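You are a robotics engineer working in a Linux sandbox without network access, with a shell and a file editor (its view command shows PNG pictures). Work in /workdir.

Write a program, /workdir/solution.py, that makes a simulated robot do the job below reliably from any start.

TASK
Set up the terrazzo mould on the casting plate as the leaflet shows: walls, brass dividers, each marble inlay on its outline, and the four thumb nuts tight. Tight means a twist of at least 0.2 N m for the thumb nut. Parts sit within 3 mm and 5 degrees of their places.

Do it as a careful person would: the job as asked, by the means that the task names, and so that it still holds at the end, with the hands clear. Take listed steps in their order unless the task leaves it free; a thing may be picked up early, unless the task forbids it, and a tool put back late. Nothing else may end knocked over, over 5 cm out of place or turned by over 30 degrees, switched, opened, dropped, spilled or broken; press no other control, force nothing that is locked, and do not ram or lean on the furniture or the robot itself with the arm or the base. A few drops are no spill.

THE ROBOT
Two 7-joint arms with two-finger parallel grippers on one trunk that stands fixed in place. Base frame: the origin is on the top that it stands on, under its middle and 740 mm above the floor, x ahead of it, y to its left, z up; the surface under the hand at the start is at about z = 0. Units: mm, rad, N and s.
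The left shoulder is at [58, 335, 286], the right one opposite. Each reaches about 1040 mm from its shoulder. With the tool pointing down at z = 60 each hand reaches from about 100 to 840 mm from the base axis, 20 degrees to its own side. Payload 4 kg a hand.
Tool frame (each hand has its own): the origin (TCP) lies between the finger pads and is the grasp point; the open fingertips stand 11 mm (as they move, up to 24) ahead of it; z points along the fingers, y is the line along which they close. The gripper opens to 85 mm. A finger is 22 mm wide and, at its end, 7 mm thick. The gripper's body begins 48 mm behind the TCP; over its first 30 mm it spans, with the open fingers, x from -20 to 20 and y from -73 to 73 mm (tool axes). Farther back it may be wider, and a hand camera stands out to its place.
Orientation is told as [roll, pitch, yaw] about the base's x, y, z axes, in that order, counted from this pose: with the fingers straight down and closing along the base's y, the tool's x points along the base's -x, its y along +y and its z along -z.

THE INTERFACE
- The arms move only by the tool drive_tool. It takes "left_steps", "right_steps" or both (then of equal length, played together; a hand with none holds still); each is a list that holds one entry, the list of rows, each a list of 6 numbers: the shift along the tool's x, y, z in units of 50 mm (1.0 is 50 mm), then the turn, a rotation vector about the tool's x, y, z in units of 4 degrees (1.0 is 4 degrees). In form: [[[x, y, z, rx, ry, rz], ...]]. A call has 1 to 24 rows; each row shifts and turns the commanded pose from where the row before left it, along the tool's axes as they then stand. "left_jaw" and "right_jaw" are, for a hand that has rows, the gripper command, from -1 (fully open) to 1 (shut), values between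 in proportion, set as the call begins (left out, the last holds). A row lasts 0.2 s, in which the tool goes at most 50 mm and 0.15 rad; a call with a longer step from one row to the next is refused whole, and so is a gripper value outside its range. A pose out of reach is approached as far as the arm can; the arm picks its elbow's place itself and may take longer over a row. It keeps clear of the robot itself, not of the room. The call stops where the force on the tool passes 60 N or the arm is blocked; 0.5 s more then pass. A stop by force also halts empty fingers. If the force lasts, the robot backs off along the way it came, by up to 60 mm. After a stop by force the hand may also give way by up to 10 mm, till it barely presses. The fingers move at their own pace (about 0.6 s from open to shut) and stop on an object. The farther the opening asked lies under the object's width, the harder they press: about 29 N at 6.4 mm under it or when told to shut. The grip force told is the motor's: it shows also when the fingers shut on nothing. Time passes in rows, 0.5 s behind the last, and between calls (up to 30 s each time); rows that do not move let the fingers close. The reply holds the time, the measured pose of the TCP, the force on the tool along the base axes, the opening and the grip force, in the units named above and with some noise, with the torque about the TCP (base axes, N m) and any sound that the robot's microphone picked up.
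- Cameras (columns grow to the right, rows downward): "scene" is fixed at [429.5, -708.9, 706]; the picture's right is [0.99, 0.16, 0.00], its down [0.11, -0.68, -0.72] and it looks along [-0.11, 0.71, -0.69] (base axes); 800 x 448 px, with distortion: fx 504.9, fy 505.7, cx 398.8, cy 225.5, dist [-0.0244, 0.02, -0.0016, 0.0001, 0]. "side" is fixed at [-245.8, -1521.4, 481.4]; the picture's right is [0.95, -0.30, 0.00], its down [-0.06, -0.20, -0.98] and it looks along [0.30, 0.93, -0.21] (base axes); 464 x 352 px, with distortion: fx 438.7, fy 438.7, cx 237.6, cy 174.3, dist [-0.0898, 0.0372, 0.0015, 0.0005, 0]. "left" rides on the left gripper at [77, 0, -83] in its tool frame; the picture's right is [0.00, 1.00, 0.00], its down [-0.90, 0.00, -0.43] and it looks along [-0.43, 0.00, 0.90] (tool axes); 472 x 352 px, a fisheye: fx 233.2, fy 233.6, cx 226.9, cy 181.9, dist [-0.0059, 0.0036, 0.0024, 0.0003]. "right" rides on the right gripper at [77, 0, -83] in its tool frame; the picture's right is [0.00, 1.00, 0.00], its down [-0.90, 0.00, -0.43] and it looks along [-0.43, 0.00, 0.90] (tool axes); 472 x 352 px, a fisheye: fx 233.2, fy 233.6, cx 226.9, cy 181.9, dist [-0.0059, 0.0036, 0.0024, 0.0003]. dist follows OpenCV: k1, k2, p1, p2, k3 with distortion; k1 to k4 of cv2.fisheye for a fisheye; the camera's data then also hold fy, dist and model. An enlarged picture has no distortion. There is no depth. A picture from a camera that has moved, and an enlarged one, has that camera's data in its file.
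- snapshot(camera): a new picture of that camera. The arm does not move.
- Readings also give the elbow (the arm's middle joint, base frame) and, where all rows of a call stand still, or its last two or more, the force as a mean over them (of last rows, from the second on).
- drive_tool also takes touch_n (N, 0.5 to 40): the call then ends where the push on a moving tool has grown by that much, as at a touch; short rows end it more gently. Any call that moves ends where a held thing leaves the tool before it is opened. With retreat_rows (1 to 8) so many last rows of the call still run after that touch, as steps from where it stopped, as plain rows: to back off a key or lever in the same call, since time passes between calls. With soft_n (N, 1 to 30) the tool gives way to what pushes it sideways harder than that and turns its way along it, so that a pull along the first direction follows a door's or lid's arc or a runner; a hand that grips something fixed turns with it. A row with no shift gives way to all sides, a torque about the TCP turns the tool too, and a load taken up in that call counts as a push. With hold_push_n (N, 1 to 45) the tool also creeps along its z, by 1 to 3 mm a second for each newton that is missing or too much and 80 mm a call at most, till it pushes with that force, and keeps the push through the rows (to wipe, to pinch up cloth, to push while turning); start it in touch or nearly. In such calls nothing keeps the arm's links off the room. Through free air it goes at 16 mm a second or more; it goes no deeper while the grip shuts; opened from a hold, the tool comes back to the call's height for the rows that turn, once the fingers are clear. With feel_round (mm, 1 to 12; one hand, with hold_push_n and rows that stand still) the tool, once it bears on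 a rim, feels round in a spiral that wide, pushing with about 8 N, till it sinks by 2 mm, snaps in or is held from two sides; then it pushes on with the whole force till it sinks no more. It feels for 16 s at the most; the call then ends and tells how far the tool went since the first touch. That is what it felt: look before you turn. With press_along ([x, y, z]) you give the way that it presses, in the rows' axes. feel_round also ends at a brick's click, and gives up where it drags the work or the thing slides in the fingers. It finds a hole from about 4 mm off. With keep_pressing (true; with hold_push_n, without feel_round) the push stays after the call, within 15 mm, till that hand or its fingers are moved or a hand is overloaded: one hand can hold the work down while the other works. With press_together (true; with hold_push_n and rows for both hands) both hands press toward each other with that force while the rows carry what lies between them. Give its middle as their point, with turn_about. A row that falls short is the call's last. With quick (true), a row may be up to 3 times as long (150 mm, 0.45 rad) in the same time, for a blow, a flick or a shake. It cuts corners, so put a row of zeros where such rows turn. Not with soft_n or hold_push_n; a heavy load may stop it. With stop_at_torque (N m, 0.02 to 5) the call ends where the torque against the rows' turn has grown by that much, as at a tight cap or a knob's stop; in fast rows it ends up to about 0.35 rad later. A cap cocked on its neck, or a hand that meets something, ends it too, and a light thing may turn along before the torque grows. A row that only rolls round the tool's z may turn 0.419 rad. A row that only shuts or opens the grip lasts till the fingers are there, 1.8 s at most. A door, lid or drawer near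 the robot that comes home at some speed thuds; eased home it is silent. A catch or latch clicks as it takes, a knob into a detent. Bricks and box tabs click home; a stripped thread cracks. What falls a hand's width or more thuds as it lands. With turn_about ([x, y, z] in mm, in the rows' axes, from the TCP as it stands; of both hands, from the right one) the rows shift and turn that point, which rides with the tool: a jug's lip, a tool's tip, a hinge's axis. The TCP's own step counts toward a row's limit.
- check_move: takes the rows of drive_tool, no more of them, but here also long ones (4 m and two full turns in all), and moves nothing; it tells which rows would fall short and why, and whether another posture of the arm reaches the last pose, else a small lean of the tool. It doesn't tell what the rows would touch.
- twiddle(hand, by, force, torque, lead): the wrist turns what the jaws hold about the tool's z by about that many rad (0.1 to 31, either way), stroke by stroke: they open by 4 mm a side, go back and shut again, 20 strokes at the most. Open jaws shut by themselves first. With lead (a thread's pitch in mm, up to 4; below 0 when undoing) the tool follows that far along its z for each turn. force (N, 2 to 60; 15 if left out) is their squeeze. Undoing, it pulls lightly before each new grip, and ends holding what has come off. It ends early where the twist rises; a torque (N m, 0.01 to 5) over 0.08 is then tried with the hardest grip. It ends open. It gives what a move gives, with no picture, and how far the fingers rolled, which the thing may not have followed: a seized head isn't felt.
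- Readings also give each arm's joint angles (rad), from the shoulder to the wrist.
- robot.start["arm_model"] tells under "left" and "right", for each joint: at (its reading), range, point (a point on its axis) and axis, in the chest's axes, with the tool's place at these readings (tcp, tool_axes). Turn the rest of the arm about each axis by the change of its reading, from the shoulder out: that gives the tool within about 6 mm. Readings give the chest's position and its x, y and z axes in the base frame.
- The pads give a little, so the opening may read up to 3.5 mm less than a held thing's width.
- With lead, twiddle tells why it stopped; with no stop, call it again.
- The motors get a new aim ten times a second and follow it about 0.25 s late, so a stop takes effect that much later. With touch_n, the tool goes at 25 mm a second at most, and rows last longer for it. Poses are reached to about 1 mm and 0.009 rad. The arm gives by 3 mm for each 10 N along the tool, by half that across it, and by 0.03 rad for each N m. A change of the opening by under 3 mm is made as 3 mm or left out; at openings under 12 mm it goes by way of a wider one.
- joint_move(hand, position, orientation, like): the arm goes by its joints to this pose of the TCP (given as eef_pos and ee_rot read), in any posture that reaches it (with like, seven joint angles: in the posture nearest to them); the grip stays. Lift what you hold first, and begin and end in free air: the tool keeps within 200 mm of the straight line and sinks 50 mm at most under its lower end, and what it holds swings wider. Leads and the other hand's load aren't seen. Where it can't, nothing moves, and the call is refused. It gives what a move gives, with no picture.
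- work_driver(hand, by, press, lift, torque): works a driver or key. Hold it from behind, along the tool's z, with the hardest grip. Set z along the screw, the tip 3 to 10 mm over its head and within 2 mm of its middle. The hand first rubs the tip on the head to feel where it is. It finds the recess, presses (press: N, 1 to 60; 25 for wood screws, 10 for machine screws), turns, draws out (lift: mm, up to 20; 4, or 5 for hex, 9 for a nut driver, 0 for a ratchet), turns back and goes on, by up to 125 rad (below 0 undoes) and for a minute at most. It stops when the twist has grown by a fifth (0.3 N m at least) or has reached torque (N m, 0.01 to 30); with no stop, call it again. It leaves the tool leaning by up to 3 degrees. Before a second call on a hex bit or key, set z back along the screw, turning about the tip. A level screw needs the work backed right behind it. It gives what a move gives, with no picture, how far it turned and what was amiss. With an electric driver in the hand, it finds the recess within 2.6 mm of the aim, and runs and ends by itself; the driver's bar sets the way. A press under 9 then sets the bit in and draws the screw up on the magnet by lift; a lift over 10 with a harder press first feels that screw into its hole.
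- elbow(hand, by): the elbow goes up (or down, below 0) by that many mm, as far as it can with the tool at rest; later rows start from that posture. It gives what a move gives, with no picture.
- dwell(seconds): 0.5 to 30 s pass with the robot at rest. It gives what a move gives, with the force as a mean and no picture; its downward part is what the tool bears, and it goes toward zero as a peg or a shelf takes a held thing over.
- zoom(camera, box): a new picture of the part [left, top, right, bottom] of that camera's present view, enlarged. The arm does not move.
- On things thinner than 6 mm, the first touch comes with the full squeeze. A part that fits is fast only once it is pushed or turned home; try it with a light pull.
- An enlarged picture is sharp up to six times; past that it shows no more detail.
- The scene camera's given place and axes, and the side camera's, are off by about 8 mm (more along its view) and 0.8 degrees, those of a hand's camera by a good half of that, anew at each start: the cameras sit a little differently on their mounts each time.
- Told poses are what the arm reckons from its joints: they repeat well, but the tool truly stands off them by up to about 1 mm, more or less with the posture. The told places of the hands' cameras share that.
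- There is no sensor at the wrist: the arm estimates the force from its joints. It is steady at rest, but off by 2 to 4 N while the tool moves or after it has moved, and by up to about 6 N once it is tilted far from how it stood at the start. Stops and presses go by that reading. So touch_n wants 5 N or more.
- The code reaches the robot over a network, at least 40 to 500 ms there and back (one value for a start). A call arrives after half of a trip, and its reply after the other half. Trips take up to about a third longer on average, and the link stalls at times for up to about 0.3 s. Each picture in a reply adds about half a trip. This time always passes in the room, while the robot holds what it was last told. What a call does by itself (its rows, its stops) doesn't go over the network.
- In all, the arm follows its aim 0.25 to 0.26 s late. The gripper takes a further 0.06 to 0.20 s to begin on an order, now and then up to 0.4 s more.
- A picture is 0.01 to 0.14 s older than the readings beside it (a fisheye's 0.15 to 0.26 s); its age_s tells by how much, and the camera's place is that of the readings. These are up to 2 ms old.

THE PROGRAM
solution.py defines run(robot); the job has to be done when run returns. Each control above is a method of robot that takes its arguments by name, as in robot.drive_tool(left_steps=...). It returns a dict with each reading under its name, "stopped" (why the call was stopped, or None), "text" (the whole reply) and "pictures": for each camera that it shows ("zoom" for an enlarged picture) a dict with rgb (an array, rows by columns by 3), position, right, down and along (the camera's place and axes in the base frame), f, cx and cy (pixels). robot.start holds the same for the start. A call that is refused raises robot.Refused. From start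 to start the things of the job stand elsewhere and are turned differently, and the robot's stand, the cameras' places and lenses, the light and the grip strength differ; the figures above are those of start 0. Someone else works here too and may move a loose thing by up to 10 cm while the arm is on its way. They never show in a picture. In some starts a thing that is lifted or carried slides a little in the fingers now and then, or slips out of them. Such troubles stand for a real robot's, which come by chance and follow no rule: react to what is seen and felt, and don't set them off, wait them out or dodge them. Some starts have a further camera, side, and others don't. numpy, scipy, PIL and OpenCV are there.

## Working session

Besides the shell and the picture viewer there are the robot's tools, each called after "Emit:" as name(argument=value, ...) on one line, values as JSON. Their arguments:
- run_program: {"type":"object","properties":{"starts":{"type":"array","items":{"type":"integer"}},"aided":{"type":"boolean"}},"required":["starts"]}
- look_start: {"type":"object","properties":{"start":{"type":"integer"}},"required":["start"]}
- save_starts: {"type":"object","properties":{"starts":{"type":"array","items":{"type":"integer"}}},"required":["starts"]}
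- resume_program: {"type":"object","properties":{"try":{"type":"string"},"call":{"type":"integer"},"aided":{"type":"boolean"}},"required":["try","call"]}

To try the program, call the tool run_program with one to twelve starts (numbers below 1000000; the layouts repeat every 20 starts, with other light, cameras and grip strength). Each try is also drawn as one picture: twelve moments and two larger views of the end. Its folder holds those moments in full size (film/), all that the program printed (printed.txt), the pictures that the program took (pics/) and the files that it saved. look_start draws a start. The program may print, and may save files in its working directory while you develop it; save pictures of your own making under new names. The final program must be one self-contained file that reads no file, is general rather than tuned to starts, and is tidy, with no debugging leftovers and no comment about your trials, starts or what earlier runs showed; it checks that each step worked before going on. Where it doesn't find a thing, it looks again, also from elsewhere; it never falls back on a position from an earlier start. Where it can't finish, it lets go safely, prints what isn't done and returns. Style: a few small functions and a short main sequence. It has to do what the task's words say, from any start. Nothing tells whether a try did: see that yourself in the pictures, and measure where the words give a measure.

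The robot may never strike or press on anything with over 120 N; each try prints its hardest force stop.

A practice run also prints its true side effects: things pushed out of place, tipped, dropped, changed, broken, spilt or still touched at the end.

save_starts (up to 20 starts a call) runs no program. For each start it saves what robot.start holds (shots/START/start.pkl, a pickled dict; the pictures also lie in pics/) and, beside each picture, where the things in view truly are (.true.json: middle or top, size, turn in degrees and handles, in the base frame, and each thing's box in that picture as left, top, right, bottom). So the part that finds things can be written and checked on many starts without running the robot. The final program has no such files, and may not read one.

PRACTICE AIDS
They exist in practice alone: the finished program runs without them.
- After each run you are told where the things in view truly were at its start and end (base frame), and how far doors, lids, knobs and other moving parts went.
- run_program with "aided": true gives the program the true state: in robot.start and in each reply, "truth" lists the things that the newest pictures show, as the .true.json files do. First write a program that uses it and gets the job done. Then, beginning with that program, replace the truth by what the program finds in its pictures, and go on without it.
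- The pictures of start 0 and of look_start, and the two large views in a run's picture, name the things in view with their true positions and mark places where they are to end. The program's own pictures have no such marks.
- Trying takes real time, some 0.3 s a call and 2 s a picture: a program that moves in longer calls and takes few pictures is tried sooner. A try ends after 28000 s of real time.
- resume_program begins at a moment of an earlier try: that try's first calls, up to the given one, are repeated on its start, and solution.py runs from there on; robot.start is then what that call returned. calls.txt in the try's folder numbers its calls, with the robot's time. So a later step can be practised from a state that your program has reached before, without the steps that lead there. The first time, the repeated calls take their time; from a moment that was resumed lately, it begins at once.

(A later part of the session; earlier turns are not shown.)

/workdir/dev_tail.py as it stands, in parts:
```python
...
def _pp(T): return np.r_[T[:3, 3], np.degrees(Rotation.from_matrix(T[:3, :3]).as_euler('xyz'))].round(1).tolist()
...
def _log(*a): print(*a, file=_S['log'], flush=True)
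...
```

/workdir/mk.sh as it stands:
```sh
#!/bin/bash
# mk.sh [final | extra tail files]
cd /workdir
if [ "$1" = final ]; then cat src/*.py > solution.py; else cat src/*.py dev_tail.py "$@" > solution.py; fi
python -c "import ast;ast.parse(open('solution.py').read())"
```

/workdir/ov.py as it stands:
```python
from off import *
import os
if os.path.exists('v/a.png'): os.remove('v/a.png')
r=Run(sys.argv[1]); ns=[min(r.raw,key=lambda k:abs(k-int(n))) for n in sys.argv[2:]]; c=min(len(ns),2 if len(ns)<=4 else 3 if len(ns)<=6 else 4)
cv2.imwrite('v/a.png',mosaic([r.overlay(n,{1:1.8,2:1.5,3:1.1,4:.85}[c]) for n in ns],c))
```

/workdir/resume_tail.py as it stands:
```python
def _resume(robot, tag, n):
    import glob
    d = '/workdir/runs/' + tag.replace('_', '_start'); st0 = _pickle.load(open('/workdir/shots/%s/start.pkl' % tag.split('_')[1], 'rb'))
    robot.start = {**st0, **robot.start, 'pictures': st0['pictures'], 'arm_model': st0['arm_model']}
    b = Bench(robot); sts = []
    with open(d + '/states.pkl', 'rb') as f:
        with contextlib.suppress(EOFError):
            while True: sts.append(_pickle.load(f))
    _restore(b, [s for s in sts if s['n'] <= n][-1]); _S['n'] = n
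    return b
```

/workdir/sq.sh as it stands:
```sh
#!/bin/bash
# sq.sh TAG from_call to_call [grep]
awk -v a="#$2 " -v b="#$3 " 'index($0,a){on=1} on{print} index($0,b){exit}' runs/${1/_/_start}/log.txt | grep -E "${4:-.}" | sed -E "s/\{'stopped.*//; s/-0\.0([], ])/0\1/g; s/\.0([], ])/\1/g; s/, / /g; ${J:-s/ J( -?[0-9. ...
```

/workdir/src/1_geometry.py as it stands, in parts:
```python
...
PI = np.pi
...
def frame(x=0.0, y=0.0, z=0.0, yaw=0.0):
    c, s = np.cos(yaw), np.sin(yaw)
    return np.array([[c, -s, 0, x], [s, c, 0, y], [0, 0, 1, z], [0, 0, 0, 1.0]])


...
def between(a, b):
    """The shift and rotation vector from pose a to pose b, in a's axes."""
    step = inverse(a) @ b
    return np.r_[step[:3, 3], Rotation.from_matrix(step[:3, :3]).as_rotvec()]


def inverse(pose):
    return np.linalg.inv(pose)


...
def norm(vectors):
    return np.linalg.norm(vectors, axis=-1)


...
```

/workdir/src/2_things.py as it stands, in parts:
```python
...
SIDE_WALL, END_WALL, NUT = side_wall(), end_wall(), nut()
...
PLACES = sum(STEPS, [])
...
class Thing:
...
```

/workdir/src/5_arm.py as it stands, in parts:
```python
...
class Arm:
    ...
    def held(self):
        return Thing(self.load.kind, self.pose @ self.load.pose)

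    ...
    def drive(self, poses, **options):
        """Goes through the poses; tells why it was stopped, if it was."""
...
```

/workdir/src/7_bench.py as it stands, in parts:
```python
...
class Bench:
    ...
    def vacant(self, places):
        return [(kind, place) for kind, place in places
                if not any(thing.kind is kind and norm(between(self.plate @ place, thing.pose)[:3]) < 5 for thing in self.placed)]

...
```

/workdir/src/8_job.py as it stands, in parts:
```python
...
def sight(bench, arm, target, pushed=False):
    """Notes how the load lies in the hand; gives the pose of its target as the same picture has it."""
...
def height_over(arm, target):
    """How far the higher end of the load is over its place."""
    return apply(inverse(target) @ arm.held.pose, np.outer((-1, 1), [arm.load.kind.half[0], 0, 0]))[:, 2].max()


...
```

```bash
cd /workdir && ./sq.sh 024_59 128 160 | cut -c1-220; ls runs/027_start59 runs/027_start59/pics; python ov.py 027_59 145 147
```

```text
#128 l 2  t269 [433.8 171.6 60.6] F [0 -0.7 0.2] g 38.9
settled [0.1 0.4 0.3 0.1 0.1 0]
#129 l 10 {'touch_n': 11.2} t272 [433.5 171.5 33.8] F [-1.2 0.6 0.4] g 38.9
settled [0.4 0.4 0.1 0 0.1 0]
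#130 l 1 {'left_jaw': 1.0} t273 [433.6 171.5 34] F [-1.7 0.6 0.3] g 24.1
fit [131] side wall 0.57 [434 171.3 0 0 0 -179.7] d [-0.1 0.2 0 0 0 -0.1]
#132 l 5  t275 [433.7 171 60.6] F [0.5 0.1 -2] g 24.1
set_in
#133 l 24  t280 [285.6 82.4 124.8] F [0 0.5 -0.8] g 24.1
#134 l 9  t283 [404.2 -49.6 111] F [0.6 -0.9 -1.8] g 24.1
#135 l 2  t284 [404.9 -49.5 111.7] F [0.2 -1.4 -1.6] g 24.1
held 136 side wall 0.41 [404.9 -49.8 77.6 -0.4 -0.2 89.4] d [0 0 -0.1 0 0 -0.1]
fit [136] mould 0.89 [335.2 -49.5 15 0 0 -90.4] d [-0.6 0.3 0 0 0 -0.3]
#137 l 2  t285 [405.2 -49.6 93.7] F [0 -0.7 -1.4] g 24.1
held 138 side wall 0.50 [404.9 -49.9 59.4 0.1 -0.1 89.9] d [0 0 -0.1 0 0 0]
fit [138] mould 0.91 [335.9 -49.4 15 0 0 -90.6] d [-0.6 1 0 0 0 -0.5]
#139 l 2  t286 [405.3 -49.7 94.4] F [0.3 -0.2 -1] g 24.1
#140 l 2  t287 [406.2 -49.4 94.6] F [0 -0.1 -1.9] g 24.1
settled [0.3 0.1 0 0.1 0.1 0.1]
#141 l 10 {'touch_n': 7.0} t290 [406.5 -49.8 83] F [0.2 -2 0.7] g 24.1
#142 l 2  t291 [406.4 -49.9 82.3] F [0.6 -2.3 1.5] g 24.1
settled [-0.2 0.3 0.7 0.1 0.1 0.1]
#143 l 21 {'touch_n': 7.0} t292 [406.2 -50.2 80.7] F [1.1 -2 -0.9] g 24.1   STOP 4
held 144 side wall 0.59 [405.8 -48.5 45.6 0.2 -3.7 89.5] d [2 0 -0.8 0 -3.7 -0.1]
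fit [144] mould 0.90 [334.9 -49.8 15 0 0 -90.5] d [-0.3 0.1 0 0 0 -0.4]
#145 l 6  t294 [406.1 -49.1 85.9] F [1.3 -4.3 -10.8] g 24.1
#146 l 5  t296 [404.7 -49.6 91.5] F [2 -7.8 -26.5] g 24.1
#147 l 4  t298 [404 -49.5 109.8] F [1.5 -9.2 -30.9] g 24.1
held 148 side wall 0.26 [403.9 -50.3 73.4 0.5 0.2 90.9] d [0 -0.5 -1.3 0 0 0.9]
!! the side wall isn't seen upright in the hand call 148
free_hands
#149 l 2  t299 [404 -49.7 116.4] F [1.3 -8.5 -27.9] g 24.1
set_down
#150 l 24  t302 [389.9 -30.9 143.5] F [-0.4 -0.2 -1.3] g 0   STOP 3 (left hand): the held thing left the tool
!! the side wall slipped out call 150
free_hands
LOOK_FOR side wall [389.8 -31.8 108.4]
look_closer [390. -32. 108.] 216.5
#151 l 7  t304 [389.9 -32 217] F [1.4 -0.6 -0.5] g 0
#152 l 1 {'left_jaw': -1.0} t305 [389.8 -32.1 216.9] F [1.4 -0.6 -0.6] g 85.3
#155 l 19  t310 [389.6 -31.8 217] F [1.4 0.4 0.2] g 85.3
#156 l 1 {'left_jaw': -1.0} t310 [389.6 -31.8 216.8] F [1.4 0.4 0.2] g 85.3
#159 l 14  t314 [389.7 -32.1 217] F [-0.1 0.2 -1] g 85.3
#160 l 1 {'left_jaw': -1.0} t315 [389.7 -32 216.8] F [0 0.1 -1] g 85.3
runs/027_start59:
calls.txt
film
film.png
log.txt
pics
printed.txt
solution.py
states.pkl
views.pkl

runs/027_start59/pics:
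174_zoom.json
174_zoom.png
177_zoom.json
177_zoom.png
```

```bash
cd /workdir && ./sq.sh 024_52 108 175 | cut -c1-200; sed -n 1,140p src/2_things.py
```

```text
#108 l 2  t247 [377.6 174.3 34.3] F [2.1 -0.4 0.3] g 39.3
settled [0 -0.1 0.6 -0.1 0 0.2]
#109 l 1 {'left_jaw': 1.0} t249 [377.9 174.3 34.3] F [2.4 0.3 2.8] g 24
fit [110] side wall 0.68 [378.1 173.9 0 -0.1 0 -178.4] d [-0.5 0.4 0 0 0 -0.1]
#111 l 5  t251 [377.7 174.4 61.2] F [1 -1.5 -3.2] g 24
set_in
#112 l 18  t256 [455.2 -100.1 111] F [0.1 0.6 -2.6] g 24
#113 l 2  t257 [455.2 -100.1 112.7] F [-0.5 0.1 -3.1] g 24
held 114 side wall 0.45 [454.7 -100.3 78.2 0 0 90.3] d [0 0.1 -0.2 0 0 0.1]
fit [114] mould 0.94 [385.2 -100.9 15 0 0 -89.8] d [0.6 0.3 0 0 0 0.1]
#115 l 2  t259 [456.2 -100.8 94.8] F [1 -0.3 -3.6] g 24
held 116 side wall 0.63 [455.7 -101 60.6 0 -0.1 90.3] d [0 0 0.3 0 0 0]
fit [116] mould 0.93 [385.1 -100.7 15 0 0 -89.8] d [0.4 0.2 0 0 0 0.1]
#117 l 2  t261 [455.4 -100 94.3] F [1.5 -0.6 -3.2] g 24
settled [0.3 -0.2 -0.2 0 0.1 0.2]
#118 l 10 {'touch_n': 7.0} t264 [455.7 -100.5 82.8] F [0.3 -3.6 2] g 24
#119 l 2  t265 [455.7 -100.2 80.4] F [2.1 -3.3 -2.1] g 24
#120 l 2  t266 [455.4 -99.9 81.4] F [2.2 -3 -2.2] g 24
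settled [0.4 -0.2 -0.1 -0.2 -0.2 -0.1]
#121 l 20 {'touch_n': 7.0} t269 [455.1 -99.9 64.8] F [0.2 0.1 -2.8] g 24   STOP 10
held 122 side wall 0.63 [454.7 -99.5 31.3 -0.1 -3.5 90.5] d [0.8 0 0.7 0 -3.8 0.1]
fit [122] mould 0.92 [385.3 -100.6 15 0 0 -90] d [0.4 0.4 0 0 0 0]
#123 l 6  t272 [455.9 -99.3 74] F [0.5 0.4 -4] g 24
#124 l 7  t274 [455.2 -99.1 98.4] F [0.9 -0.4 -3.8] g 24
#125 l 3  t275 [455.8 -98.4 111.1] F [0.7 0 -3.5] g 24
held 126 side wall 0.69 [455.1 -100.2 77.4 0.2 0.2 89.8] d [-0.1 0.1 -0.2 0 0 0]
fit [126] mould 0.94 [385.2 -100.8 15 0 0 -89.7] d [0.6 0.3 0 0 0 0.3]
#127 l 2  t277 [455.6 -99 93.8] F [2.6 0.2 -0.7] g 24
held 128 side wall 0.59 [455.1 -100.5 60.2 -0.1 -0.2 90.2] d [0 0 0.1 0 0 0]
fit [128] mould 0.94 [385 -100.6 15 0 0 -89.8] d [0.4 0.1 0 0 0 0.1]
#129 l 2  t279 [455.7 -98.9 93.8] F [2.7 0.2 -0.6] g 24
#130 l 2  t280 [456.1 -100.4 93.4] F [3.1 -0.5 -0.8] g 24
#131 l 2  t281 [455 -99.7 94.2] F [3.2 -1.7 -0.7] g 24
#132 l 2  t282 [455.9 -99.4 93.9] F [2.2 -2.4 0] g 24
settled [0.3 0.3 0 -0.1 -0.3 0]
#133 l 10 {'touch_n': 7.0} t285 [455.8 -99 81.4] F [-0.9 1.9 -0.7] g 24
#134 l 2  t286 [455.8 -99.1 81] F [-0.5 3.5 0] g 24
#135 l 2  t288 [455.8 -99.1 80.9] F [-0.6 3.5 -0.1] g 24
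#136 l 2  t289 [455.8 -99.1 80.9] F [-0.5 3.5 -0.2] g 24
#137 l 2  t290 [455.8 -99.1 80.9] F [-1.3 6.2 -0.2] g 24
settled [0.6 0.2 0 0.1 0.2 0]
#138 l 20 {'touch_n': 7.0} t292 [455.7 -99.4 73.5] F [-2.4 3.6 0.6] g 24   STOP 6
held 139 side wall 0.64 [455.1 -100.8 39.8 0.2 -0.4 90.2] d [0 0 -0.1 0 0 0]
fit [139] mould 0.92 [385.1 -100.6 15 0 0 -90] d [0.4 0.3 0 0 0 0]
#140 l 2  t294 [455.5 -99.3 73.6] F [-2.8 4.6 0.2] g 24
#141 l 8  t296 [455.4 -102.7 99.9] F [2.2 -1.9 -2.9] g 24
#142 l 3  t298 [455.7 -98.4 110.8] F [2.7 -1.1 -3.3] g 24
held 143 side wall 0.65 [455 -100.1 77.1 0.3 0.2 90.2] d [0 0 -0.1 0 0 0]
fit [143] mould 0.94 [385.2 -100.6 15 0 0 -89.7] d [0.4 0.3 0 0 0 0.2]
#144 l 2  t300 [456.5 -98 93.3] F [0.7 -0.3 -2.3] g 24
held 145 side wall 0.62 [456.1 -99.5 59.5 -0.2 -0.1 90.1] d [0 0 0 0 0 0]
fit [145] mould 0.91 [386.3 -100.7 15 0 0 -89.9] d [0.5 1.4 0 0 0 0.1]
#146 l 2  t302 [455.8 -99.1 94] F [0.7 -0.2 -2.3] g 24
#147 l 2  t303 [455.9 -99.2 94.1] F [0.6 -0.3 -2.3] g 24
#148 l 2  t304 [457.3 -99 94.1] F [0.3 -0.7 -3.1] g 24
settled [0 0.5 0 -0.2 0.1 0.2]
#149 l 10 {'touch_n': 7.0} t306 [457.4 -98.8 91.7] F [0.2 -0.6 -0.4] g 24   STOP 6
held 150 side wall 0.63 [456.7 -100.3 57.9 0.2 -0.2 90.2] d [0 0 -0.1 0 0 0]
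fit [150] mould 0.94 [384.8 -100.7 15 0 0 -89.9] d [0.5 -0.1 0 0 0 0.1]
#151 l 2  t308 [456.6 -99.4 92.4] F [0.1 0.4 0.2] g 24
#152 l 3  t309 [456.4 -99.1 97.1] F [0 0.6 -2.5] g 24
#153 l 3  t311 [456 -98.6 111.4] F [0.9 -1.8 -2.1] g 24
held 154 side wall 0.63 [455.6 -100.2 77.5 -0.3 -0.1 90.2] d [0 0 -0.1 0 0 0]
fit [154] mould 0.94 [385.4 -100.7 15 0 0 -89.8] d [0.5 0.5 0 0 0 0.1]
#155 l 2  t313 [455.1 -98.9 93.5] F [2.1 -0.2 -0.4] g 24
held 156 side wall 0.63 [454.5 -100.2 59.6 0.1 -0.4 89.7] d [0 0 0 0 0 0]
fit [156] mould 0.92 [385.1 -100.8 15 0 0 -89.8] d [0.6 0.2 0 0 0 0.2]
#157 l 2  t315 [456.6 -99.7 94.6] F [1.4 -0.7 -1.3] g 24
settled [-0.2 0 0.4 0.1 0.3 0.1]
#158 l 10 {'touch_n': 7.0} t317 [456.5 -100 91.1] F [2 -0.9 -1.9] g 24   STOP 6
held 159 side wall 0.66 [456 -101.4 57.2 0 -0.3 90.2] d [0 0 0 0 0 0]
fit [159] mould 0.91 [385.2 -100.9 15 0 0 -90] d [0.6 0.3 0 0 0 0]
#160 l 2  t319 [457 -99 92.1] F [1.3 -1.8 -1.5] g 24
#161 l 3  t320 [456.4 -99.5 97.9] F [0.8 0.8 -3.2] g 24
#162 l 3  t322 [455.3 -98.7 111.4] F [-0.7 -1.7 -3.9] g 24
held 163 side wall 0.58 [454.6 -100.3 77.5 0.3 0.1 89.7] d [0 0 0 0 0 0]
fit [163] mould 0.94 [385.2 -100.8 15 0 0 -89.8] d [0.6 0.3 0 0 0 0.2]
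#164 l 2  t324 [455.9 -98.7 94.2] F [0.9 -0.2 -3.1] g 24
held 165 side wall 0.54 [455.4 -100 60.2 0 -0.4 90.2] d [0 0 -0.1 0 0 0]
fit [165] mould 0.93 [385.2 -100.9 15 0 0 -89.9] d [0.6 0.3 0 0 0 0.1]
#166 l 2  t326 [455.3 -99.5 94.2] F [0.6 -0.4 -3] g 24
#167 l 2  t327 [455.4 -99.5 94.4] F [0.8 -0.5 -3] g 24
#168 l 2  t329 [452.9 -99.1 94.3] F [2.2 -0.6 -4.1] g 24
#169 l 2  t330 [454.8 -99.8 94.2] F [0.5 0.5 -3] g 24
settled [-0.1 0 -0.1 -0.1 -0.3 0.2]
#170 l 10 {'touch_n': 7.0} t333 [454.9 -99.1 81.2] F [2.5 -0.8 -1] g 24
#171 l 2  t334 [455 -99.2 81.5] F [2.5 -0.8 -1] g 24
settled [0.5 0.2 0.2 -0.1 -0.2 0.2]
#172 l 20 {'touch_n': 7.0} t338 [454.6 -99.4 54.6] F [-0.2 1 -1.4] g 24   STOP 16
held 173 side wall 0.68 [453.9 -100.9 20.8 0.3 -0.5 90.1] d [-0.1 0 0.2 0 -0.3 0]
fit [173] mould 0.93 [384.9 -100.6 15 0 0 -90] d [0.4 0 0 0 0 0]
#174 l 2  t340 [455 -99.4 55.1] F [1 2.6 -3.5] g 24
#175 l 12  t343 [455 -100.5 98.6] F [2.5 -0.8 -4] g 24


# ---------------------------------------------------------------- solids

@dataclass
class Solid:
    """A box with its middle at pose; its upright edges are rounded with radius `corner`."""
    pose: np.ndarray
    half: np.ndarray
    corner: float = 0.0

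    def moved(self, pose):
        return Solid(pose @ self.pose, self.half, self.corner)

    def distance(self, points):
        out = np.abs(apply(inverse(self.pose), points)) - self.half
        flat = out[..., :2] + self.corner
        side = norm(np.maximum(flat, 0)) + np.minimum(flat.max(-1), 0) - self.corner
        both = np.stack([side, out[..., 2]], -1)
        return norm(np.maximum(both, 0)) + np.minimum(both.max(-1), 0)

    def hides(self, points, eye):
        start = apply(inverse(self.pose), eye)
        ray = apply(inverse(self.pose), points) - start + 1e-9
        a, b = (-self.half - start) / ray, (self.half - start) / ray
        enter, leave = np.minimum(a, b).max(-1), np.maximum(a, b).min(-1)
        return (enter < leave) & (enter > 0) & (enter < 1 - 1.5 / norm(ray))

    def skin(self, spacing):
        """Points all over the surface."""
        points = grid(*[np.linspace(-h, h, int(2 * h / spacing) + 2) for h in self.half])
        points = points[(np.abs(points) > self.half - 1e-6).any(1)]
        core = np.clip(points[:, :2], self.corner - self.half[:2], self.half[:2] - self.corner)
        bulge = points[:, :2] - core
        points[:, :2] = core + unit(bulge) * np.minimum(norm(bulge), self.corner)[:, None]
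        return apply(self.pose, points)


def box(xs, ys, zs, corner=0.0):
    ends = np.array([xs, ys, zs], float)
    return Solid(frame(*ends.mean(1)), np.abs(ends[:, 1] - ends[:, 0]) / 2, corner)


def post(radius, bottom, top, x=0.0, y=0.0):
    return box((x - radius, x + radius), (y - radius, y + radius), (bottom, top), radius)


def clearance(points, solids):
    """The least distance from any of the points to any of the solids, up to 40."""
    points = np.ascontiguousarray(points.reshape(-1, 3).T)
    low, high, least = points.min(1), points.max(1), 40.0
    for solid in solids:
        middle, extent = solid.pose[:3, 3], np.abs(solid.pose[:3, :3]) @ solid.half + max(least, 0)
        if (middle + extent > low).all() and (middle - extent < high).all():
            near = (np.abs(points - middle[:, None]) < extent[:, None]).all(0)
            least = solid.distance(points[:, near].T).min(initial=least)
    return least


def tip_reach(gap):
    """How far the fingertips stand ahead of the TCP at this opening."""
    return 11 + 0.93 * (np.sqrt(57.1 ** 2 - (gap / 2 - 4.9) ** 2) - 43)


def hand_solids(gap):
    """The fingers with their links, the gripper's body and its cameras, in the tool frame."""
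    tip, solids = tip_reach(gap), []
    for side in (1, -1):
        for width, inner, outer, zs in ((11, 0, 7, (tip - 39, tip)), (8, 7, 13, (tip - 39, tip - 7)),
                                        (18, 4, 18, (-55, tip - 40)), (13, 18, 33, (-55, tip - 42)),
                                        (13, 33, max(34, 56 - gap / 2), (-55, tip - 54))):
            solids.append(box((-width, width), side * (gap / 2 + np.array([inner, outer])), zs))
    return solids + [box((-20, 20), (-73, 73), (-92, -56)), box((-52, 38), (-42, 42), (-120, -80), 25),
                     box((58, 98), (-18, 18), (-118, -78)), box((35, 78), (-46, 46), (-170, -130)),
                     post(44, -310, -120)]


# ---------------------------------------------------------------- what the things look like

def ngon(sides, radius, x=0.0, y=0.0):
    angles = np.arange(sides) * 2 * PI / sides
    return np.c_[x + radius * np.cos(angles), y + radius * np.sin(angles)]


def oblong(length, width, slots=(), depth=0.0):
    """An outline, anticlockwise, with slots (middle, width) cut into its +y side."""
    x, y = length / 2, width / 2
    corners = [(-x, y), (-x, -y), (x, -y), (x, y)]
    for middle, wide in sorted(slots, reverse=True):
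        a, b = middle + wide / 2, middle - wide / 2
        corners += [(a, y), (a, y - depth), (b, y - depth), (b, y)]
    return np.array(corners, float)


def edge(a, b, faces=((0, 0, 1), (0, 0, 1)), style=0, spacing=2.5):
    """Samples along an edge, a row each: point, direction, the two faces' normals and the style.

    Style 0 is a step in colour, 1 a printed line, 2 an edge that shows only in silhouette.
    """
    a, b = np.array(a, float), np.array(b, float)
    count = max(1, int(norm(b - a) / spacing))
    shares = (np.arange(count) + 1.0) / (count + 1)
    return np.array([np.r_[a + (b - a) * t, unit(b - a), faces[0], faces[1], style] for t in shares])


def moved_edges(pose, edges):
    vectors = [edges[:, k:k + 3] @ pose[:3, :3].T for k in (3, 6, 9)]
    return np.column_stack([apply(pose, edges[:, :3]), *vectors, edges[:, 12]])


def sides_of(outline):
    for a, b in zip(outline, np.roll(outline, -1, 0)):
        yield a, b, np.r_[unit(b - a)[::-1] * [1, -1], 0]


def marks(outline, z, style=0, up=1):
    faces = [(0, 0, up)] * 2
    return np.vstack([edge([*a, z], [*b, z], faces, style) for a, b, _ in sides_of(outline)])


def prism(outline, bottom, top, spacing=2.5):
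    sides, rows = list(sides_of(outline)), []
    for (a, b, out), (_, _, before) in zip(sides, sides[-1:] + sides):
        fine = spacing if norm(b - a) > 15 or len(outline) > 28 else 1.2
        rows += [edge([*a, top], [*b, top], [out, (0, 0, 1)], 0, fine),
                 edge([*a, bottom], [*b, bottom], [out, (0, 0, -1)], 0, 2 * fine),
                 edge([*a, bottom], [*a, top], [out, before], 2, 3)]
    return np.vstack(rows)


def notches(places, half_width, ys, z, up=1):
    return np.vstack([edge((x + side * half_width, ys[0], z), (x + side * half_width, ys[1], z), [(0, 0, up)] * 2, 0, 0.7)
                      for x in places for side in (1, -1)])


@dataclass(eq=False)
class Kind:
    name: str
    colour: str
    outline: np.ndarray          # of the top face
```

```bash
cd /workdir && cp -r src old/src_024 && cat > exp_tail.py <<'EOF'
def _main(robot):
    b = _resume(robot, TAG, CALL); arm = b.arms[0]
    p = arm.pose
    arm.load = Thing(SIDE_WALL, inverse(p) @ frame(p[0, 3] - 0.4, p[1, 3] - 0.5, p[2, 3] - 34.3, PI / 2))
    target = b.plate @ b.vacant(PLACES)[0][1]
    target = min((target @ s for s in SIDE_WALL.turns), key=lambda t: norm(between(t, arm.held.pose)[3:]))
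    for k in range(3):
        seen = sight(b, arm, target, pushed=True)
        _log('HEIGHT', height_over(arm, seen))
        if height_over(arm, seen) < 3.5: break
        arm.drive([arm.pose] * 2, hold_push_n=12, feel_round=3)
        _log('HEIGHT after feel', height_over(arm, seen))
    _log(_pp(arm.pose))
TAG, CALL = '024_59', 143
EOF
./mk.sh resume_tail.py exp_tail.py
```

```text
(no output)
```

Emit:
resume_program(try="024_start59", call=143)

```text
start 59: the program ran to its end; ended at 323 s after 6 calls; force stops 0; side effects: tz side0 is still touched; picture: runs/028_start59/film.png
truly, at the start (base frame, mm): side wall middle [335.0, 175.0, 14.0], turned 180.0 degrees; end wall middle [346.0, 138.0, 14.0], turned 2.0 degrees; side wall middle [357.0, 248.0, 14.0], turned 175.0 degrees; end wall middle [644.0, 299.0, 14.0], turned -65.0 degrees; long divider middle [335.0, -280.0, 18.0], turned 0.0 degrees; short divider middle [335.0, -320.0, 18.0], turned 0.0 degrees; short divider middle [335.0, -360.0, 18.0], turned 0.0 degrees; short divider middle [335.0, -400.0, 18.0], turned 0.0 degrees; round inlay middle [177.0, -119.0, 12.0], turned -16.0 degrees; round inlay middle [160.0, 90.0, 12.0], turned -85.0 degrees; square inlay middle [214.0, 345.0, 12.0], turned -36.0 degrees; square inlay middle [165.0, -41.0, 12.0], turned -98.0 degrees; round inlay middle [275.0, -239.0, 12.0], turned 63.0 degrees; round inlay middle [61.0, -241.0, 12.0], turned 155.0 degrees; hexagon inlay middle [71.0, -163.0, 12.0], turned 1.0 degrees; hexagon inlay middle [208.0, -397.0, 12.0], turned 61.0 degrees
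truly, at the end (base frame, mm): side wall middle [405.0, -51.0, 29.0], turned 90.0 degrees; end wall middle [346.0, 138.0, 14.0], turned 2.0 degrees; side wall middle [266.0, -49.0, 29.0], turned -90.0 degrees; end wall middle [644.0, 299.0, 14.0], turned -65.0 degrees; long divider middle [335.0, -280.0, 18.0], turned 0.0 degrees; short divider middle [335.0, -320.0, 18.0], turned 0.0 degrees; short divider middle [335.0, -360.0, 18.0], turned 0.0 degrees; short divider middle [335.0, -400.0, 18.0], turned 0.0 degrees; round inlay middle [177.0, -119.0, 12.0], turned -16.0 degrees; round inlay middle [160.0, 90.0, 12.0], turned -85.0 degrees; square inlay middle [214.0, 345.0, 12.0], turned -36.0 degrees; square inlay middle [165.0, -41.0, 12.0], turned -98.0 degrees; round inlay middle [275.0, -239.0, 12.0], turned 63.0 degrees; hexagon inlay middle [208.0, -397.0, 12.0], turned 61.0 degrees; thumb nut middle [265.0, 323.0, 10.0], turned 66.0 degrees; thumb nut middle [362.0, 416.0, 10.0], turned 70.0 degrees
```

```bash
cd /workdir && cut -c1-330 runs/028_start59/log.txt; sed -i "s/^TAG, CALL = .*/TAG, CALL = '024_52', 121/" exp_tail.py; ./mk.sh resume_tail.py exp_tail.py
```

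```text
    held 144 side wall 0.52 [405.9, -51.1, 48.2, 0.0, -2.8, 89.4] d [-0.4, -0.1, 1.9, 0.0, -2.8, -0.6] 
    fit [144] mould 0.90 [335.1, -49.8, 15.0, 0.0, -0.0, -90.5] d [-0.2, 0.3, 0.0, 0.0, -0.0, -0.4] 
HEIGHT 40.79078355001719
     #145 l 2 {'hold_push_n': 12, 'feel_round': 3} t300 [404.9, -49.8, 48.9] F [0.8, -0.2, -2.2] g 24.1 J 0.3 1.0 -0.9 1.6 0.9 1.0 0.1   STOP in row 2 (left hand): it sank and bears again, or is held from two sides {'the left tool went since the first touch': [-1.6, 0.2, -31.7]}
HEIGHT after feel 8.331877504820469
    held 146 side wall 0.63 [404.7, -49.2, 15.4, -0.0, -1.9, 89.6] d [1.7, -0.1, -1.2, 0.0, 0.6, -0.1] 
    fit [146] mould 0.90 [335.1, -49.5, 15.0, 0.0, -0.0, -90.3] d [-0.5, 0.2, 0.0, 0.0, -0.0, -0.2] 
HEIGHT 5.539192000738735
     #147 l 2 {'hold_push_n': 12, 'feel_round': 3} t317 [405.1, -48.6, 48.5] F [3.1, -1.0, 6.3] g 24.1 J 0.3 1.0 -0.9 1.6 0.8 1.0 0.1    {'the left tool went since the first touch': [0.0, 1.5, -0.4]}
HEIGHT after feel 2.9918877275373865
    held 148 side wall 0.65 [404.9, -48.6, 15.9, 0.0, -1.6, 89.5] d [-0.2, 0.0, 0.9, -0.0, -0.4, 0.4] 
    fit [148] mould 0.91 [335.0, -49.6, 15.0, 0.0, -0.0, -90.4] d [-0.4, 0.2, 0.0, 0.0, -0.0, -0.3] 
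HEIGHT 5.072909053652967
     #149 l 2 {'hold_push_n': 12, 'feel_round': 3} t323 [404.9, -50.0, 48.1] F [1.3, -1.7, -0.7] g 24.1 J 0.4 1.0 -0.8 1.6 0.8 1.0 0.1   STOP in row 2 (left hand): it sank and bears again, or is held from two sides {'the left tool went since the first touch': [-0.1, -1.3, -0.1]}
HEIGHT after feel 6.664747546972444
[404.9, -50.0, 48.1, 179.7, -0.2, -90.9]
END real 55 cpu 1 calls 149 pics 3
```

Emit:
resume_program(try="024_start52", call=121)

```text
start 52: the program ran to its end; ended at 274 s after 3 calls; force stops 0; side effects: tz side1 is still touched; picture: runs/029_start52/film.png
truly, at the start (base frame, mm): side wall middle [396.0, 106.0, 14.0], turned -175.0 degrees; end wall middle [150.0, 188.0, 14.0], turned 37.0 degrees; side wall middle [378.0, 175.0, 14.0], turned -179.0 degrees; end wall middle [366.0, 396.0, 14.0], turned -63.0 degrees; long divider middle [385.0, -330.0, 18.0], turned 0.0 degrees; short divider middle [385.0, -370.0, 18.0], turned 0.0 degrees; short divider middle [385.0, -410.0, 18.0], turned 0.0 degrees; short divider middle [385.0, -450.0, 18.0], turned 0.0 degrees; round inlay middle [287.0, -387.0, 12.0], turned -76.0 degrees; round inlay middle [145.0, 14.0, 12.0], turned 115.0 degrees; square inlay middle [220.0, -312.0, 12.0], turned 73.0 degrees; square inlay middle [93.0, -227.0, 12.0], turned -106.0 degrees; round inlay middle [226.0, -47.0, 12.0], turned 129.0 degrees; round inlay middle [204.0, -103.0, 12.0], turned -147.0 degrees; hexagon inlay middle [188.0, 310.0, 12.0], turned 88.0 degrees; hexagon inlay middle [513.0, -186.0, 12.0], turned -143.0 degrees
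truly, at the end (base frame, mm): side wall middle [315.0, -101.0, 29.0], turned -90.0 degrees; end wall middle [150.0, 188.0, 14.0], turned 37.0 degrees; side wall middle [455.0, -100.0, 29.0], turned 90.0 degrees; end wall middle [366.0, 396.0, 14.0], turned -63.0 degrees; long divider middle [385.0, -330.0, 18.0], turned 0.0 degrees; short divider middle [385.0, -370.0, 18.0], turned 0.0 degrees; short divider middle [385.0, -410.0, 18.0], turned 0.0 degrees; short divider middle [385.0, -450.0, 18.0], turned 0.0 degrees; round inlay middle [287.0, -387.0, 12.0], turned -76.0 degrees; round inlay middle [145.0, 14.0, 12.0], turned 115.0 degrees; square inlay middle [220.0, -312.0, 12.0], turned 73.0 degrees; square inlay middle [93.0, -227.0, 12.0], turned -106.0 degrees; round inlay middle [226.0, -47.0, 12.0], turned 129.0 degrees; round inlay middle [204.0, -103.0, 12.0], turned -147.0 degrees; hexagon inlay middle [188.0, 310.0, 12.0], turned 88.0 degrees; hexagon inlay middle [513.0, -186.0, 12.0], turned -143.0 degrees
```

```bash
cd /workdir && cut -c1-330 runs/029_start52/log.txt; sed -i "s/^TAG, CALL = .*/TAG, CALL = '024_52', 149/" exp_tail.py; ./mk.sh resume_tail.py exp_tail.py
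```

```text
    held 122 side wall 0.61 [454.3, -99.5, 30.5, -0.0, -3.1, 90.4] d [0.9, 0.1, 0.2, 0.0, -3.1, 0.4] 
    fit [122] mould 0.92 [385.0, -100.6, 15.0, 0.0, -0.0, -90.0] d [0.4, 0.2, -0.0, 0.0, -0.0, -0.0] 
HEIGHT 23.85550230849596
     #123 l 2 {'hold_push_n': 12, 'feel_round': 3} t273 [454.7, -99.0, 49.1] F [2.4, 0.6, -0.8] g 24.0 J 0.4 1.1 -0.8 1.3 0.8 1.1 0.2   STOP in row 2 (left hand): it sank and bears again, or is held from two sides {'the left tool went since the first touch': [-0.4, 0.8, -9.9]}
HEIGHT after feel 3.3204666195088914
    held 124 side wall 0.75 [454.0, -99.8, 15.7, 0.3, -0.7, 90.4] d [-0.1, 0.0, 0.6, -0.0, 0.5, -0.1] 
    fit [124] mould 0.92 [384.7, -100.5, 15.0, 0.0, -0.0, -90.1] d [0.3, -0.1, -0.0, 0.0, -0.0, -0.1] 
HEIGHT 2.4658246174170158
[454.7, -99.0, 49.1, 179.8, -2.3, -89.7]
END real 10 cpu 1 calls 124 pics 2
```

Emit:
resume_program(try="024_start52", call=149)

```text
start 52: the program ran to its end; ended at 314 s after 3 calls; force stops 0; side effects: tz side1 is still touched; picture: runs/030_start52/film.png
truly, at the start (base frame, mm): side wall middle [396.0, 106.0, 14.0], turned -175.0 degrees; end wall middle [150.0, 188.0, 14.0], turned 37.0 degrees; side wall middle [378.0, 175.0, 14.0], turned -179.0 degrees; end wall middle [366.0, 396.0, 14.0], turned -63.0 degrees; long divider middle [385.0, -330.0, 18.0], turned 0.0 degrees; short divider middle [385.0, -370.0, 18.0], turned 0.0 degrees; short divider middle [385.0, -410.0, 18.0], turned 0.0 degrees; short divider middle [385.0, -450.0, 18.0], turned 0.0 degrees; round inlay middle [287.0, -387.0, 12.0], turned -76.0 degrees; round inlay middle [145.0, 14.0, 12.0], turned 115.0 degrees; square inlay middle [220.0, -312.0, 12.0], turned 73.0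 degrees; square inlay middle [93.0, -227.0, 12.0], turned -106.0 degrees; round inlay middle [226.0, -47.0, 12.0], turned 129.0 degrees; round inlay middle [204.0, -103.0, 12.0], turned -147.0 degrees; hexagon inlay middle [188.0, 310.0, 12.0], turned 88.0 degrees; hexagon inlay middle [513.0, -186.0, 12.0], turned -143.0 degrees
truly, at the end (base frame, mm): side wall middle [315.0, -101.0, 29.0], turned -90.0 degrees; end wall middle [150.0, 188.0, 14.0], turned 37.0 degrees; side wall middle [455.0, -101.0, 29.0], turned 90.0 degrees; end wall middle [366.0, 396.0, 14.0], turned -63.0 degrees; long divider middle [385.0, -330.0, 18.0], turned 0.0 degrees; short divider middle [385.0, -370.0, 18.0], turned 0.0 degrees; short divider middle [385.0, -410.0, 18.0], turned 0.0 degrees; short divider middle [385.0, -450.0, 18.0], turned 0.0 degrees; round inlay middle [287.0, -387.0, 12.0], turned -76.0 degrees; round inlay middle [145.0, 14.0, 12.0], turned 115.0 degrees; square inlay middle [220.0, -312.0, 12.0], turned 73.0 degrees; round inlay middle [226.0, -47.0, 12.0], turned 129.0 degrees; round inlay middle [204.0, -103.0, 12.0], turned -147.0 degrees; hexagon inlay middle [188.0, 310.0, 12.0], turned 88.0 degrees; hexagon inlay middle [513.0, -186.0, 12.0], turned -143.0 degrees; thumb nut middle [465.0, 328.0, 10.0], turned -134.0 degrees
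```

```bash
cd /workdir && cut -c1-330 runs/030_start52/log.txt; J=";" ./sq.sh 024_63 96 130 | cut -c1-260
```

```text
    held 150 side wall 0.64 [456.7, -100.1, 57.9, -0.0, -0.3, 90.2] d [-1.0, 0.1, 0.6, 0.0, -0.3, 0.2] 
    fit [150] mould 0.93 [384.7, -100.6, 15.0, 0.0, -0.0, -89.9] d [0.4, -0.2, -0.0, 0.0, -0.0, 0.1] 
HEIGHT 43.79851628116063
     #151 l 2 {'hold_push_n': 12, 'feel_round': 3} t314 [454.8, -99.0, 49.1] F [2.0, 1.1, 0.1] g 24.0 J 0.4 1.0 -0.8 1.4 0.8 1.0 0.3   STOP in row 2 (left hand): it sank and bears again, or is held from two sides {'the left tool went since the first touch': [-2.6, 0.4, -42.0]}
HEIGHT after feel 1.5149410453475038
    held 152 side wall 0.59 [454.3, -100.8, 14.5, -0.1, 0.4, 90.0] d [0.1, -0.0, -0.9, -0.0, -0.0, 0.1] 
    fit [152] mould 0.94 [385.0, -100.6, 15.0, 0.0, -0.0, -89.9] d [0.4, 0.1, -0.0, 0.0, -0.0, 0.1] 
HEIGHT 0.6077745853894005
[454.8, -99.0, 49.1, 179.8, -4.5, -90.3]
END real 15 cpu 1 calls 152 pics 2
#96 r 1 {'right_jaw': -0.18} t234 [314.1 -99.8 215.7] F [0.9 -0.9 -1.1] g 50 J -0.1 0.4 -1.1 1.9 0.4 1.1 0.9
#97 r 9  t236 [315.6 -85.3 191.1] F [0.8 0.2 1] g 50 J 0.3 0.5 -0.8 1.8 0.4 1.2 0.1
#98 r 2  t237 [315.4 -85.4 190] F [0.9 -0.2 1.1] g 50 J 0.3 0.5 -0.8 1.8 0.4 1.2 0.1
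fit [99] long divider 0.72 [370.6 -286.8 0 0 0 8.2] d [-0.5 -0.6 0 0 0 -0.2]
fit [99] blue round inlay 0.80 [212.6 -171.6 0 0 0 0] d [-0.3 0.5 0 0 0 0]
fit [99] side wall/1 0.95 [314.3 -93.7 15 0 0 -99.3] d [0.3 -0.2 0 0 0 -0.2]
fit [99] side wall/0 0.07 [314.4 -92.9 15 0 0 -99.3] d [-0.8 0 0 0 0 0]
plan side wall/1 right c1.9 off-3 d13 p-12 r0 o43 RELAY [314.3 -93.7 15 0 0 -99.3]
pick
#101 r 1 {'right_jaw': -0.0} t238 [315.9 -85.8 190.1] F [0.8 0.5 1.5] g 43 J 0.3 0.5 -0.8 1.8 0.4 1.2 0.1
#102 r 5  t240 [315.4 -86.1 74.2] F [2 -1.4 0.4] g 43 J 0.4 0.7 -0.7 1.9 0.6 0.9 0
fit [103] side wall/1 0.89 [314.2 -94.1 15 0 0 -99.2] d [0.4 0 0 0 0 0.1]
elsewhere 0.83
settled [-0.2 0.1 -0.1 -0.1 0.2 0]
#104 r 10 {'touch_n': 11.2} t243 [315.4 -86.1 48.5] F [1.7 -0.6 -0.7] g 43 J 0.4 0.7 -0.6 2 0.7 0.9 -0.1
settled [-0.3 0.1 -0.2 -0.1 -0.2 -0.1]
#105 r 1 {'right_jaw': 1.0} t245 [315.4 -86 48.4] F [1.2 -1.6 -1.4] g 28 J 0.4 0.7 -0.6 2 0.7 0.9 -0.1
fit [106] side wall/1 0.93 [314.1 -93.3 15 -0.1 0 -99.3] d [-0.7 0 0 0 0 0]
#107 r 5  t247 [315.7 -86.3 74.8] F [1.3 -0.8 -2.6] g 28 J 0.4 0.7 -0.7 2 0.6 0.9 0
hand_over
#109 r 24  t252 [322.6 65.8 214.9] F [1.2 -1.1 -3.5] g 28 J 0.3 0.3 -0.6 2.3 1 -0.3 1.3
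#110 r 2  t253 [322.4 65.8 214.6] F [1.3 -1.1 -3.4] g 28 J 0.3 0.3 -0.6 2.3 1 -0.3 1.3
#111 r 2  t254 [322.5 64.7 215.2] F [1.4 -0.3 -2.9] g 28 J 0.3 0.3 -0.6 2.3 1 -0.3 1.3
settled [-0.1 0 0 0 0.2 0]
#112 l 1 {'left_jaw': -0.13} t255 [109.5 629.2 321] F [1 -0.5 0.9] g 48.3 J -1.4 0 0 1.8 0 1.3 -0.2
#113 l 21  t260 [384.3 148.6 268.4] F [-2.7 1 0] g 48.3 J -0.7 0.3 -0.7 2.1 -0.7 1 0.5
#114 r 1 {'right_jaw': 1.0} t261 [322.4 64.8 215.1] F [1.2 -0.3 -2.8] g 28 J 0.3 0.3 -0.6 2.3 1 -0.3 1.3
#115 l 10  t264 [384.9 98.6 219.1] F [-2.3 0.2 0.3] g 48.3 J -0.5 0.4 -0.7 2.1 -0.8 0.7 0.5
settled [-0.3 -0.4 0.1 -0.1 0.4 -0.2]
#116 l 1 {'left_jaw': 1.0} t265 [384.9 98.7 219.1] F [-2.8 -0.6 0.3] g 24.1 J -0.5 0.4 -0.7 2.1 -0.8 0.7 0.5
#117 r 1 {'right_jaw': -0.13} t266 [322.5 64.8 215.2] F [1.7 -0.3 -0.9] g 48.3 J 0.3 0.3 -0.6 2.3 1 -0.3 1.3
#118 r 6  t268 [307.5 17 263.4] F [2.2 0.1 -1.1] g 48.3 J -0.3 0.1 -1 2.3 1.8 -0.4 0.5
#119 r 24  t273 [398.4 -456.6 296.5] F [1.8 0 -1.1] g 48.3 J -0.8 0 -0.3 2 2.9 -0.9 -2
#120 r 20  t281 [139.6 -628.8 321.5] F [1.7 -0.7 -1.1] g 48.3 J -3.1 -0.1 -1.6 1.8 3 -1.3 -3    {'right hand o
!! the arm fell short call 120
free_hands
#121 r 4  t282 [125.7 -628.8 322.5] F [2.2 0 0] g 48.3 J -3 -0.1 -1.5 1.8 3 -1.3 -3.1    {'right hand out of r
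!! the arm fell short call 121
free_hands
#122 r 3  t283 [119.5 -627.9 321.6] F [1.8 0.3 -0.3] g 48.3 J -3 -0.1 -1.5 1.8 3 -1.3 -3.1    {'right hand out
UNWIND
#123 r joint_move0 {'position': [119.5 -627.9 321.6] 'orientation': [-0.006 0.028 1.625] 'like': [-1.375643778
set_down
#124 l 16  t304 [527 332.5 79.7] F [1 -0.7 -0.3] g 24.1 J -0.1 0.7 -0.2 1.7 0.2 0.8 0.4
#125 l 2  t305 [527.3 332.2 60.3] F [0.4 0.2 -0.6] g 24.1 J -0.1 0.7 -0.2 1.7 0.2 0.7 0.4
#126 l 15 {'touch_n': 7.0} t308 [527.9 332.2 40.6] F [0.7 0.1 0.4] g 24.1 J -0.1 0.7 -0.2 1.8 0.2 0.7 0.4   ST
#127 l 1 {'left_jaw': 0.12} t309 [526.8 332.5 40.7] F [-0.3 0.5 0.1] g 37.4 J -0.1 0.7 -0.2 1.8 0.2 0.7 0.4
#128 l 9  t311 [527.2 332.5 95.8] F [0.2 -0.9 -1] g 37.4 J -0.1 0.6 -0.2 1.7 0.2 0.8 0.4
look_closer [385.  99. 219.] 170
UNWIND
#129 r joint_move0 {'position': [119.7 -627.6 321.5] 'orientation': [-0.007 0.033 1.621] 'like': [-1.374937886
#130 l 15  t319 [384.4 99.4 170] F [0.8 -0.8 -0.4] g 37.4 J 0.1 0.5 -0.7 1.9 0.4 0.9 1.1
```

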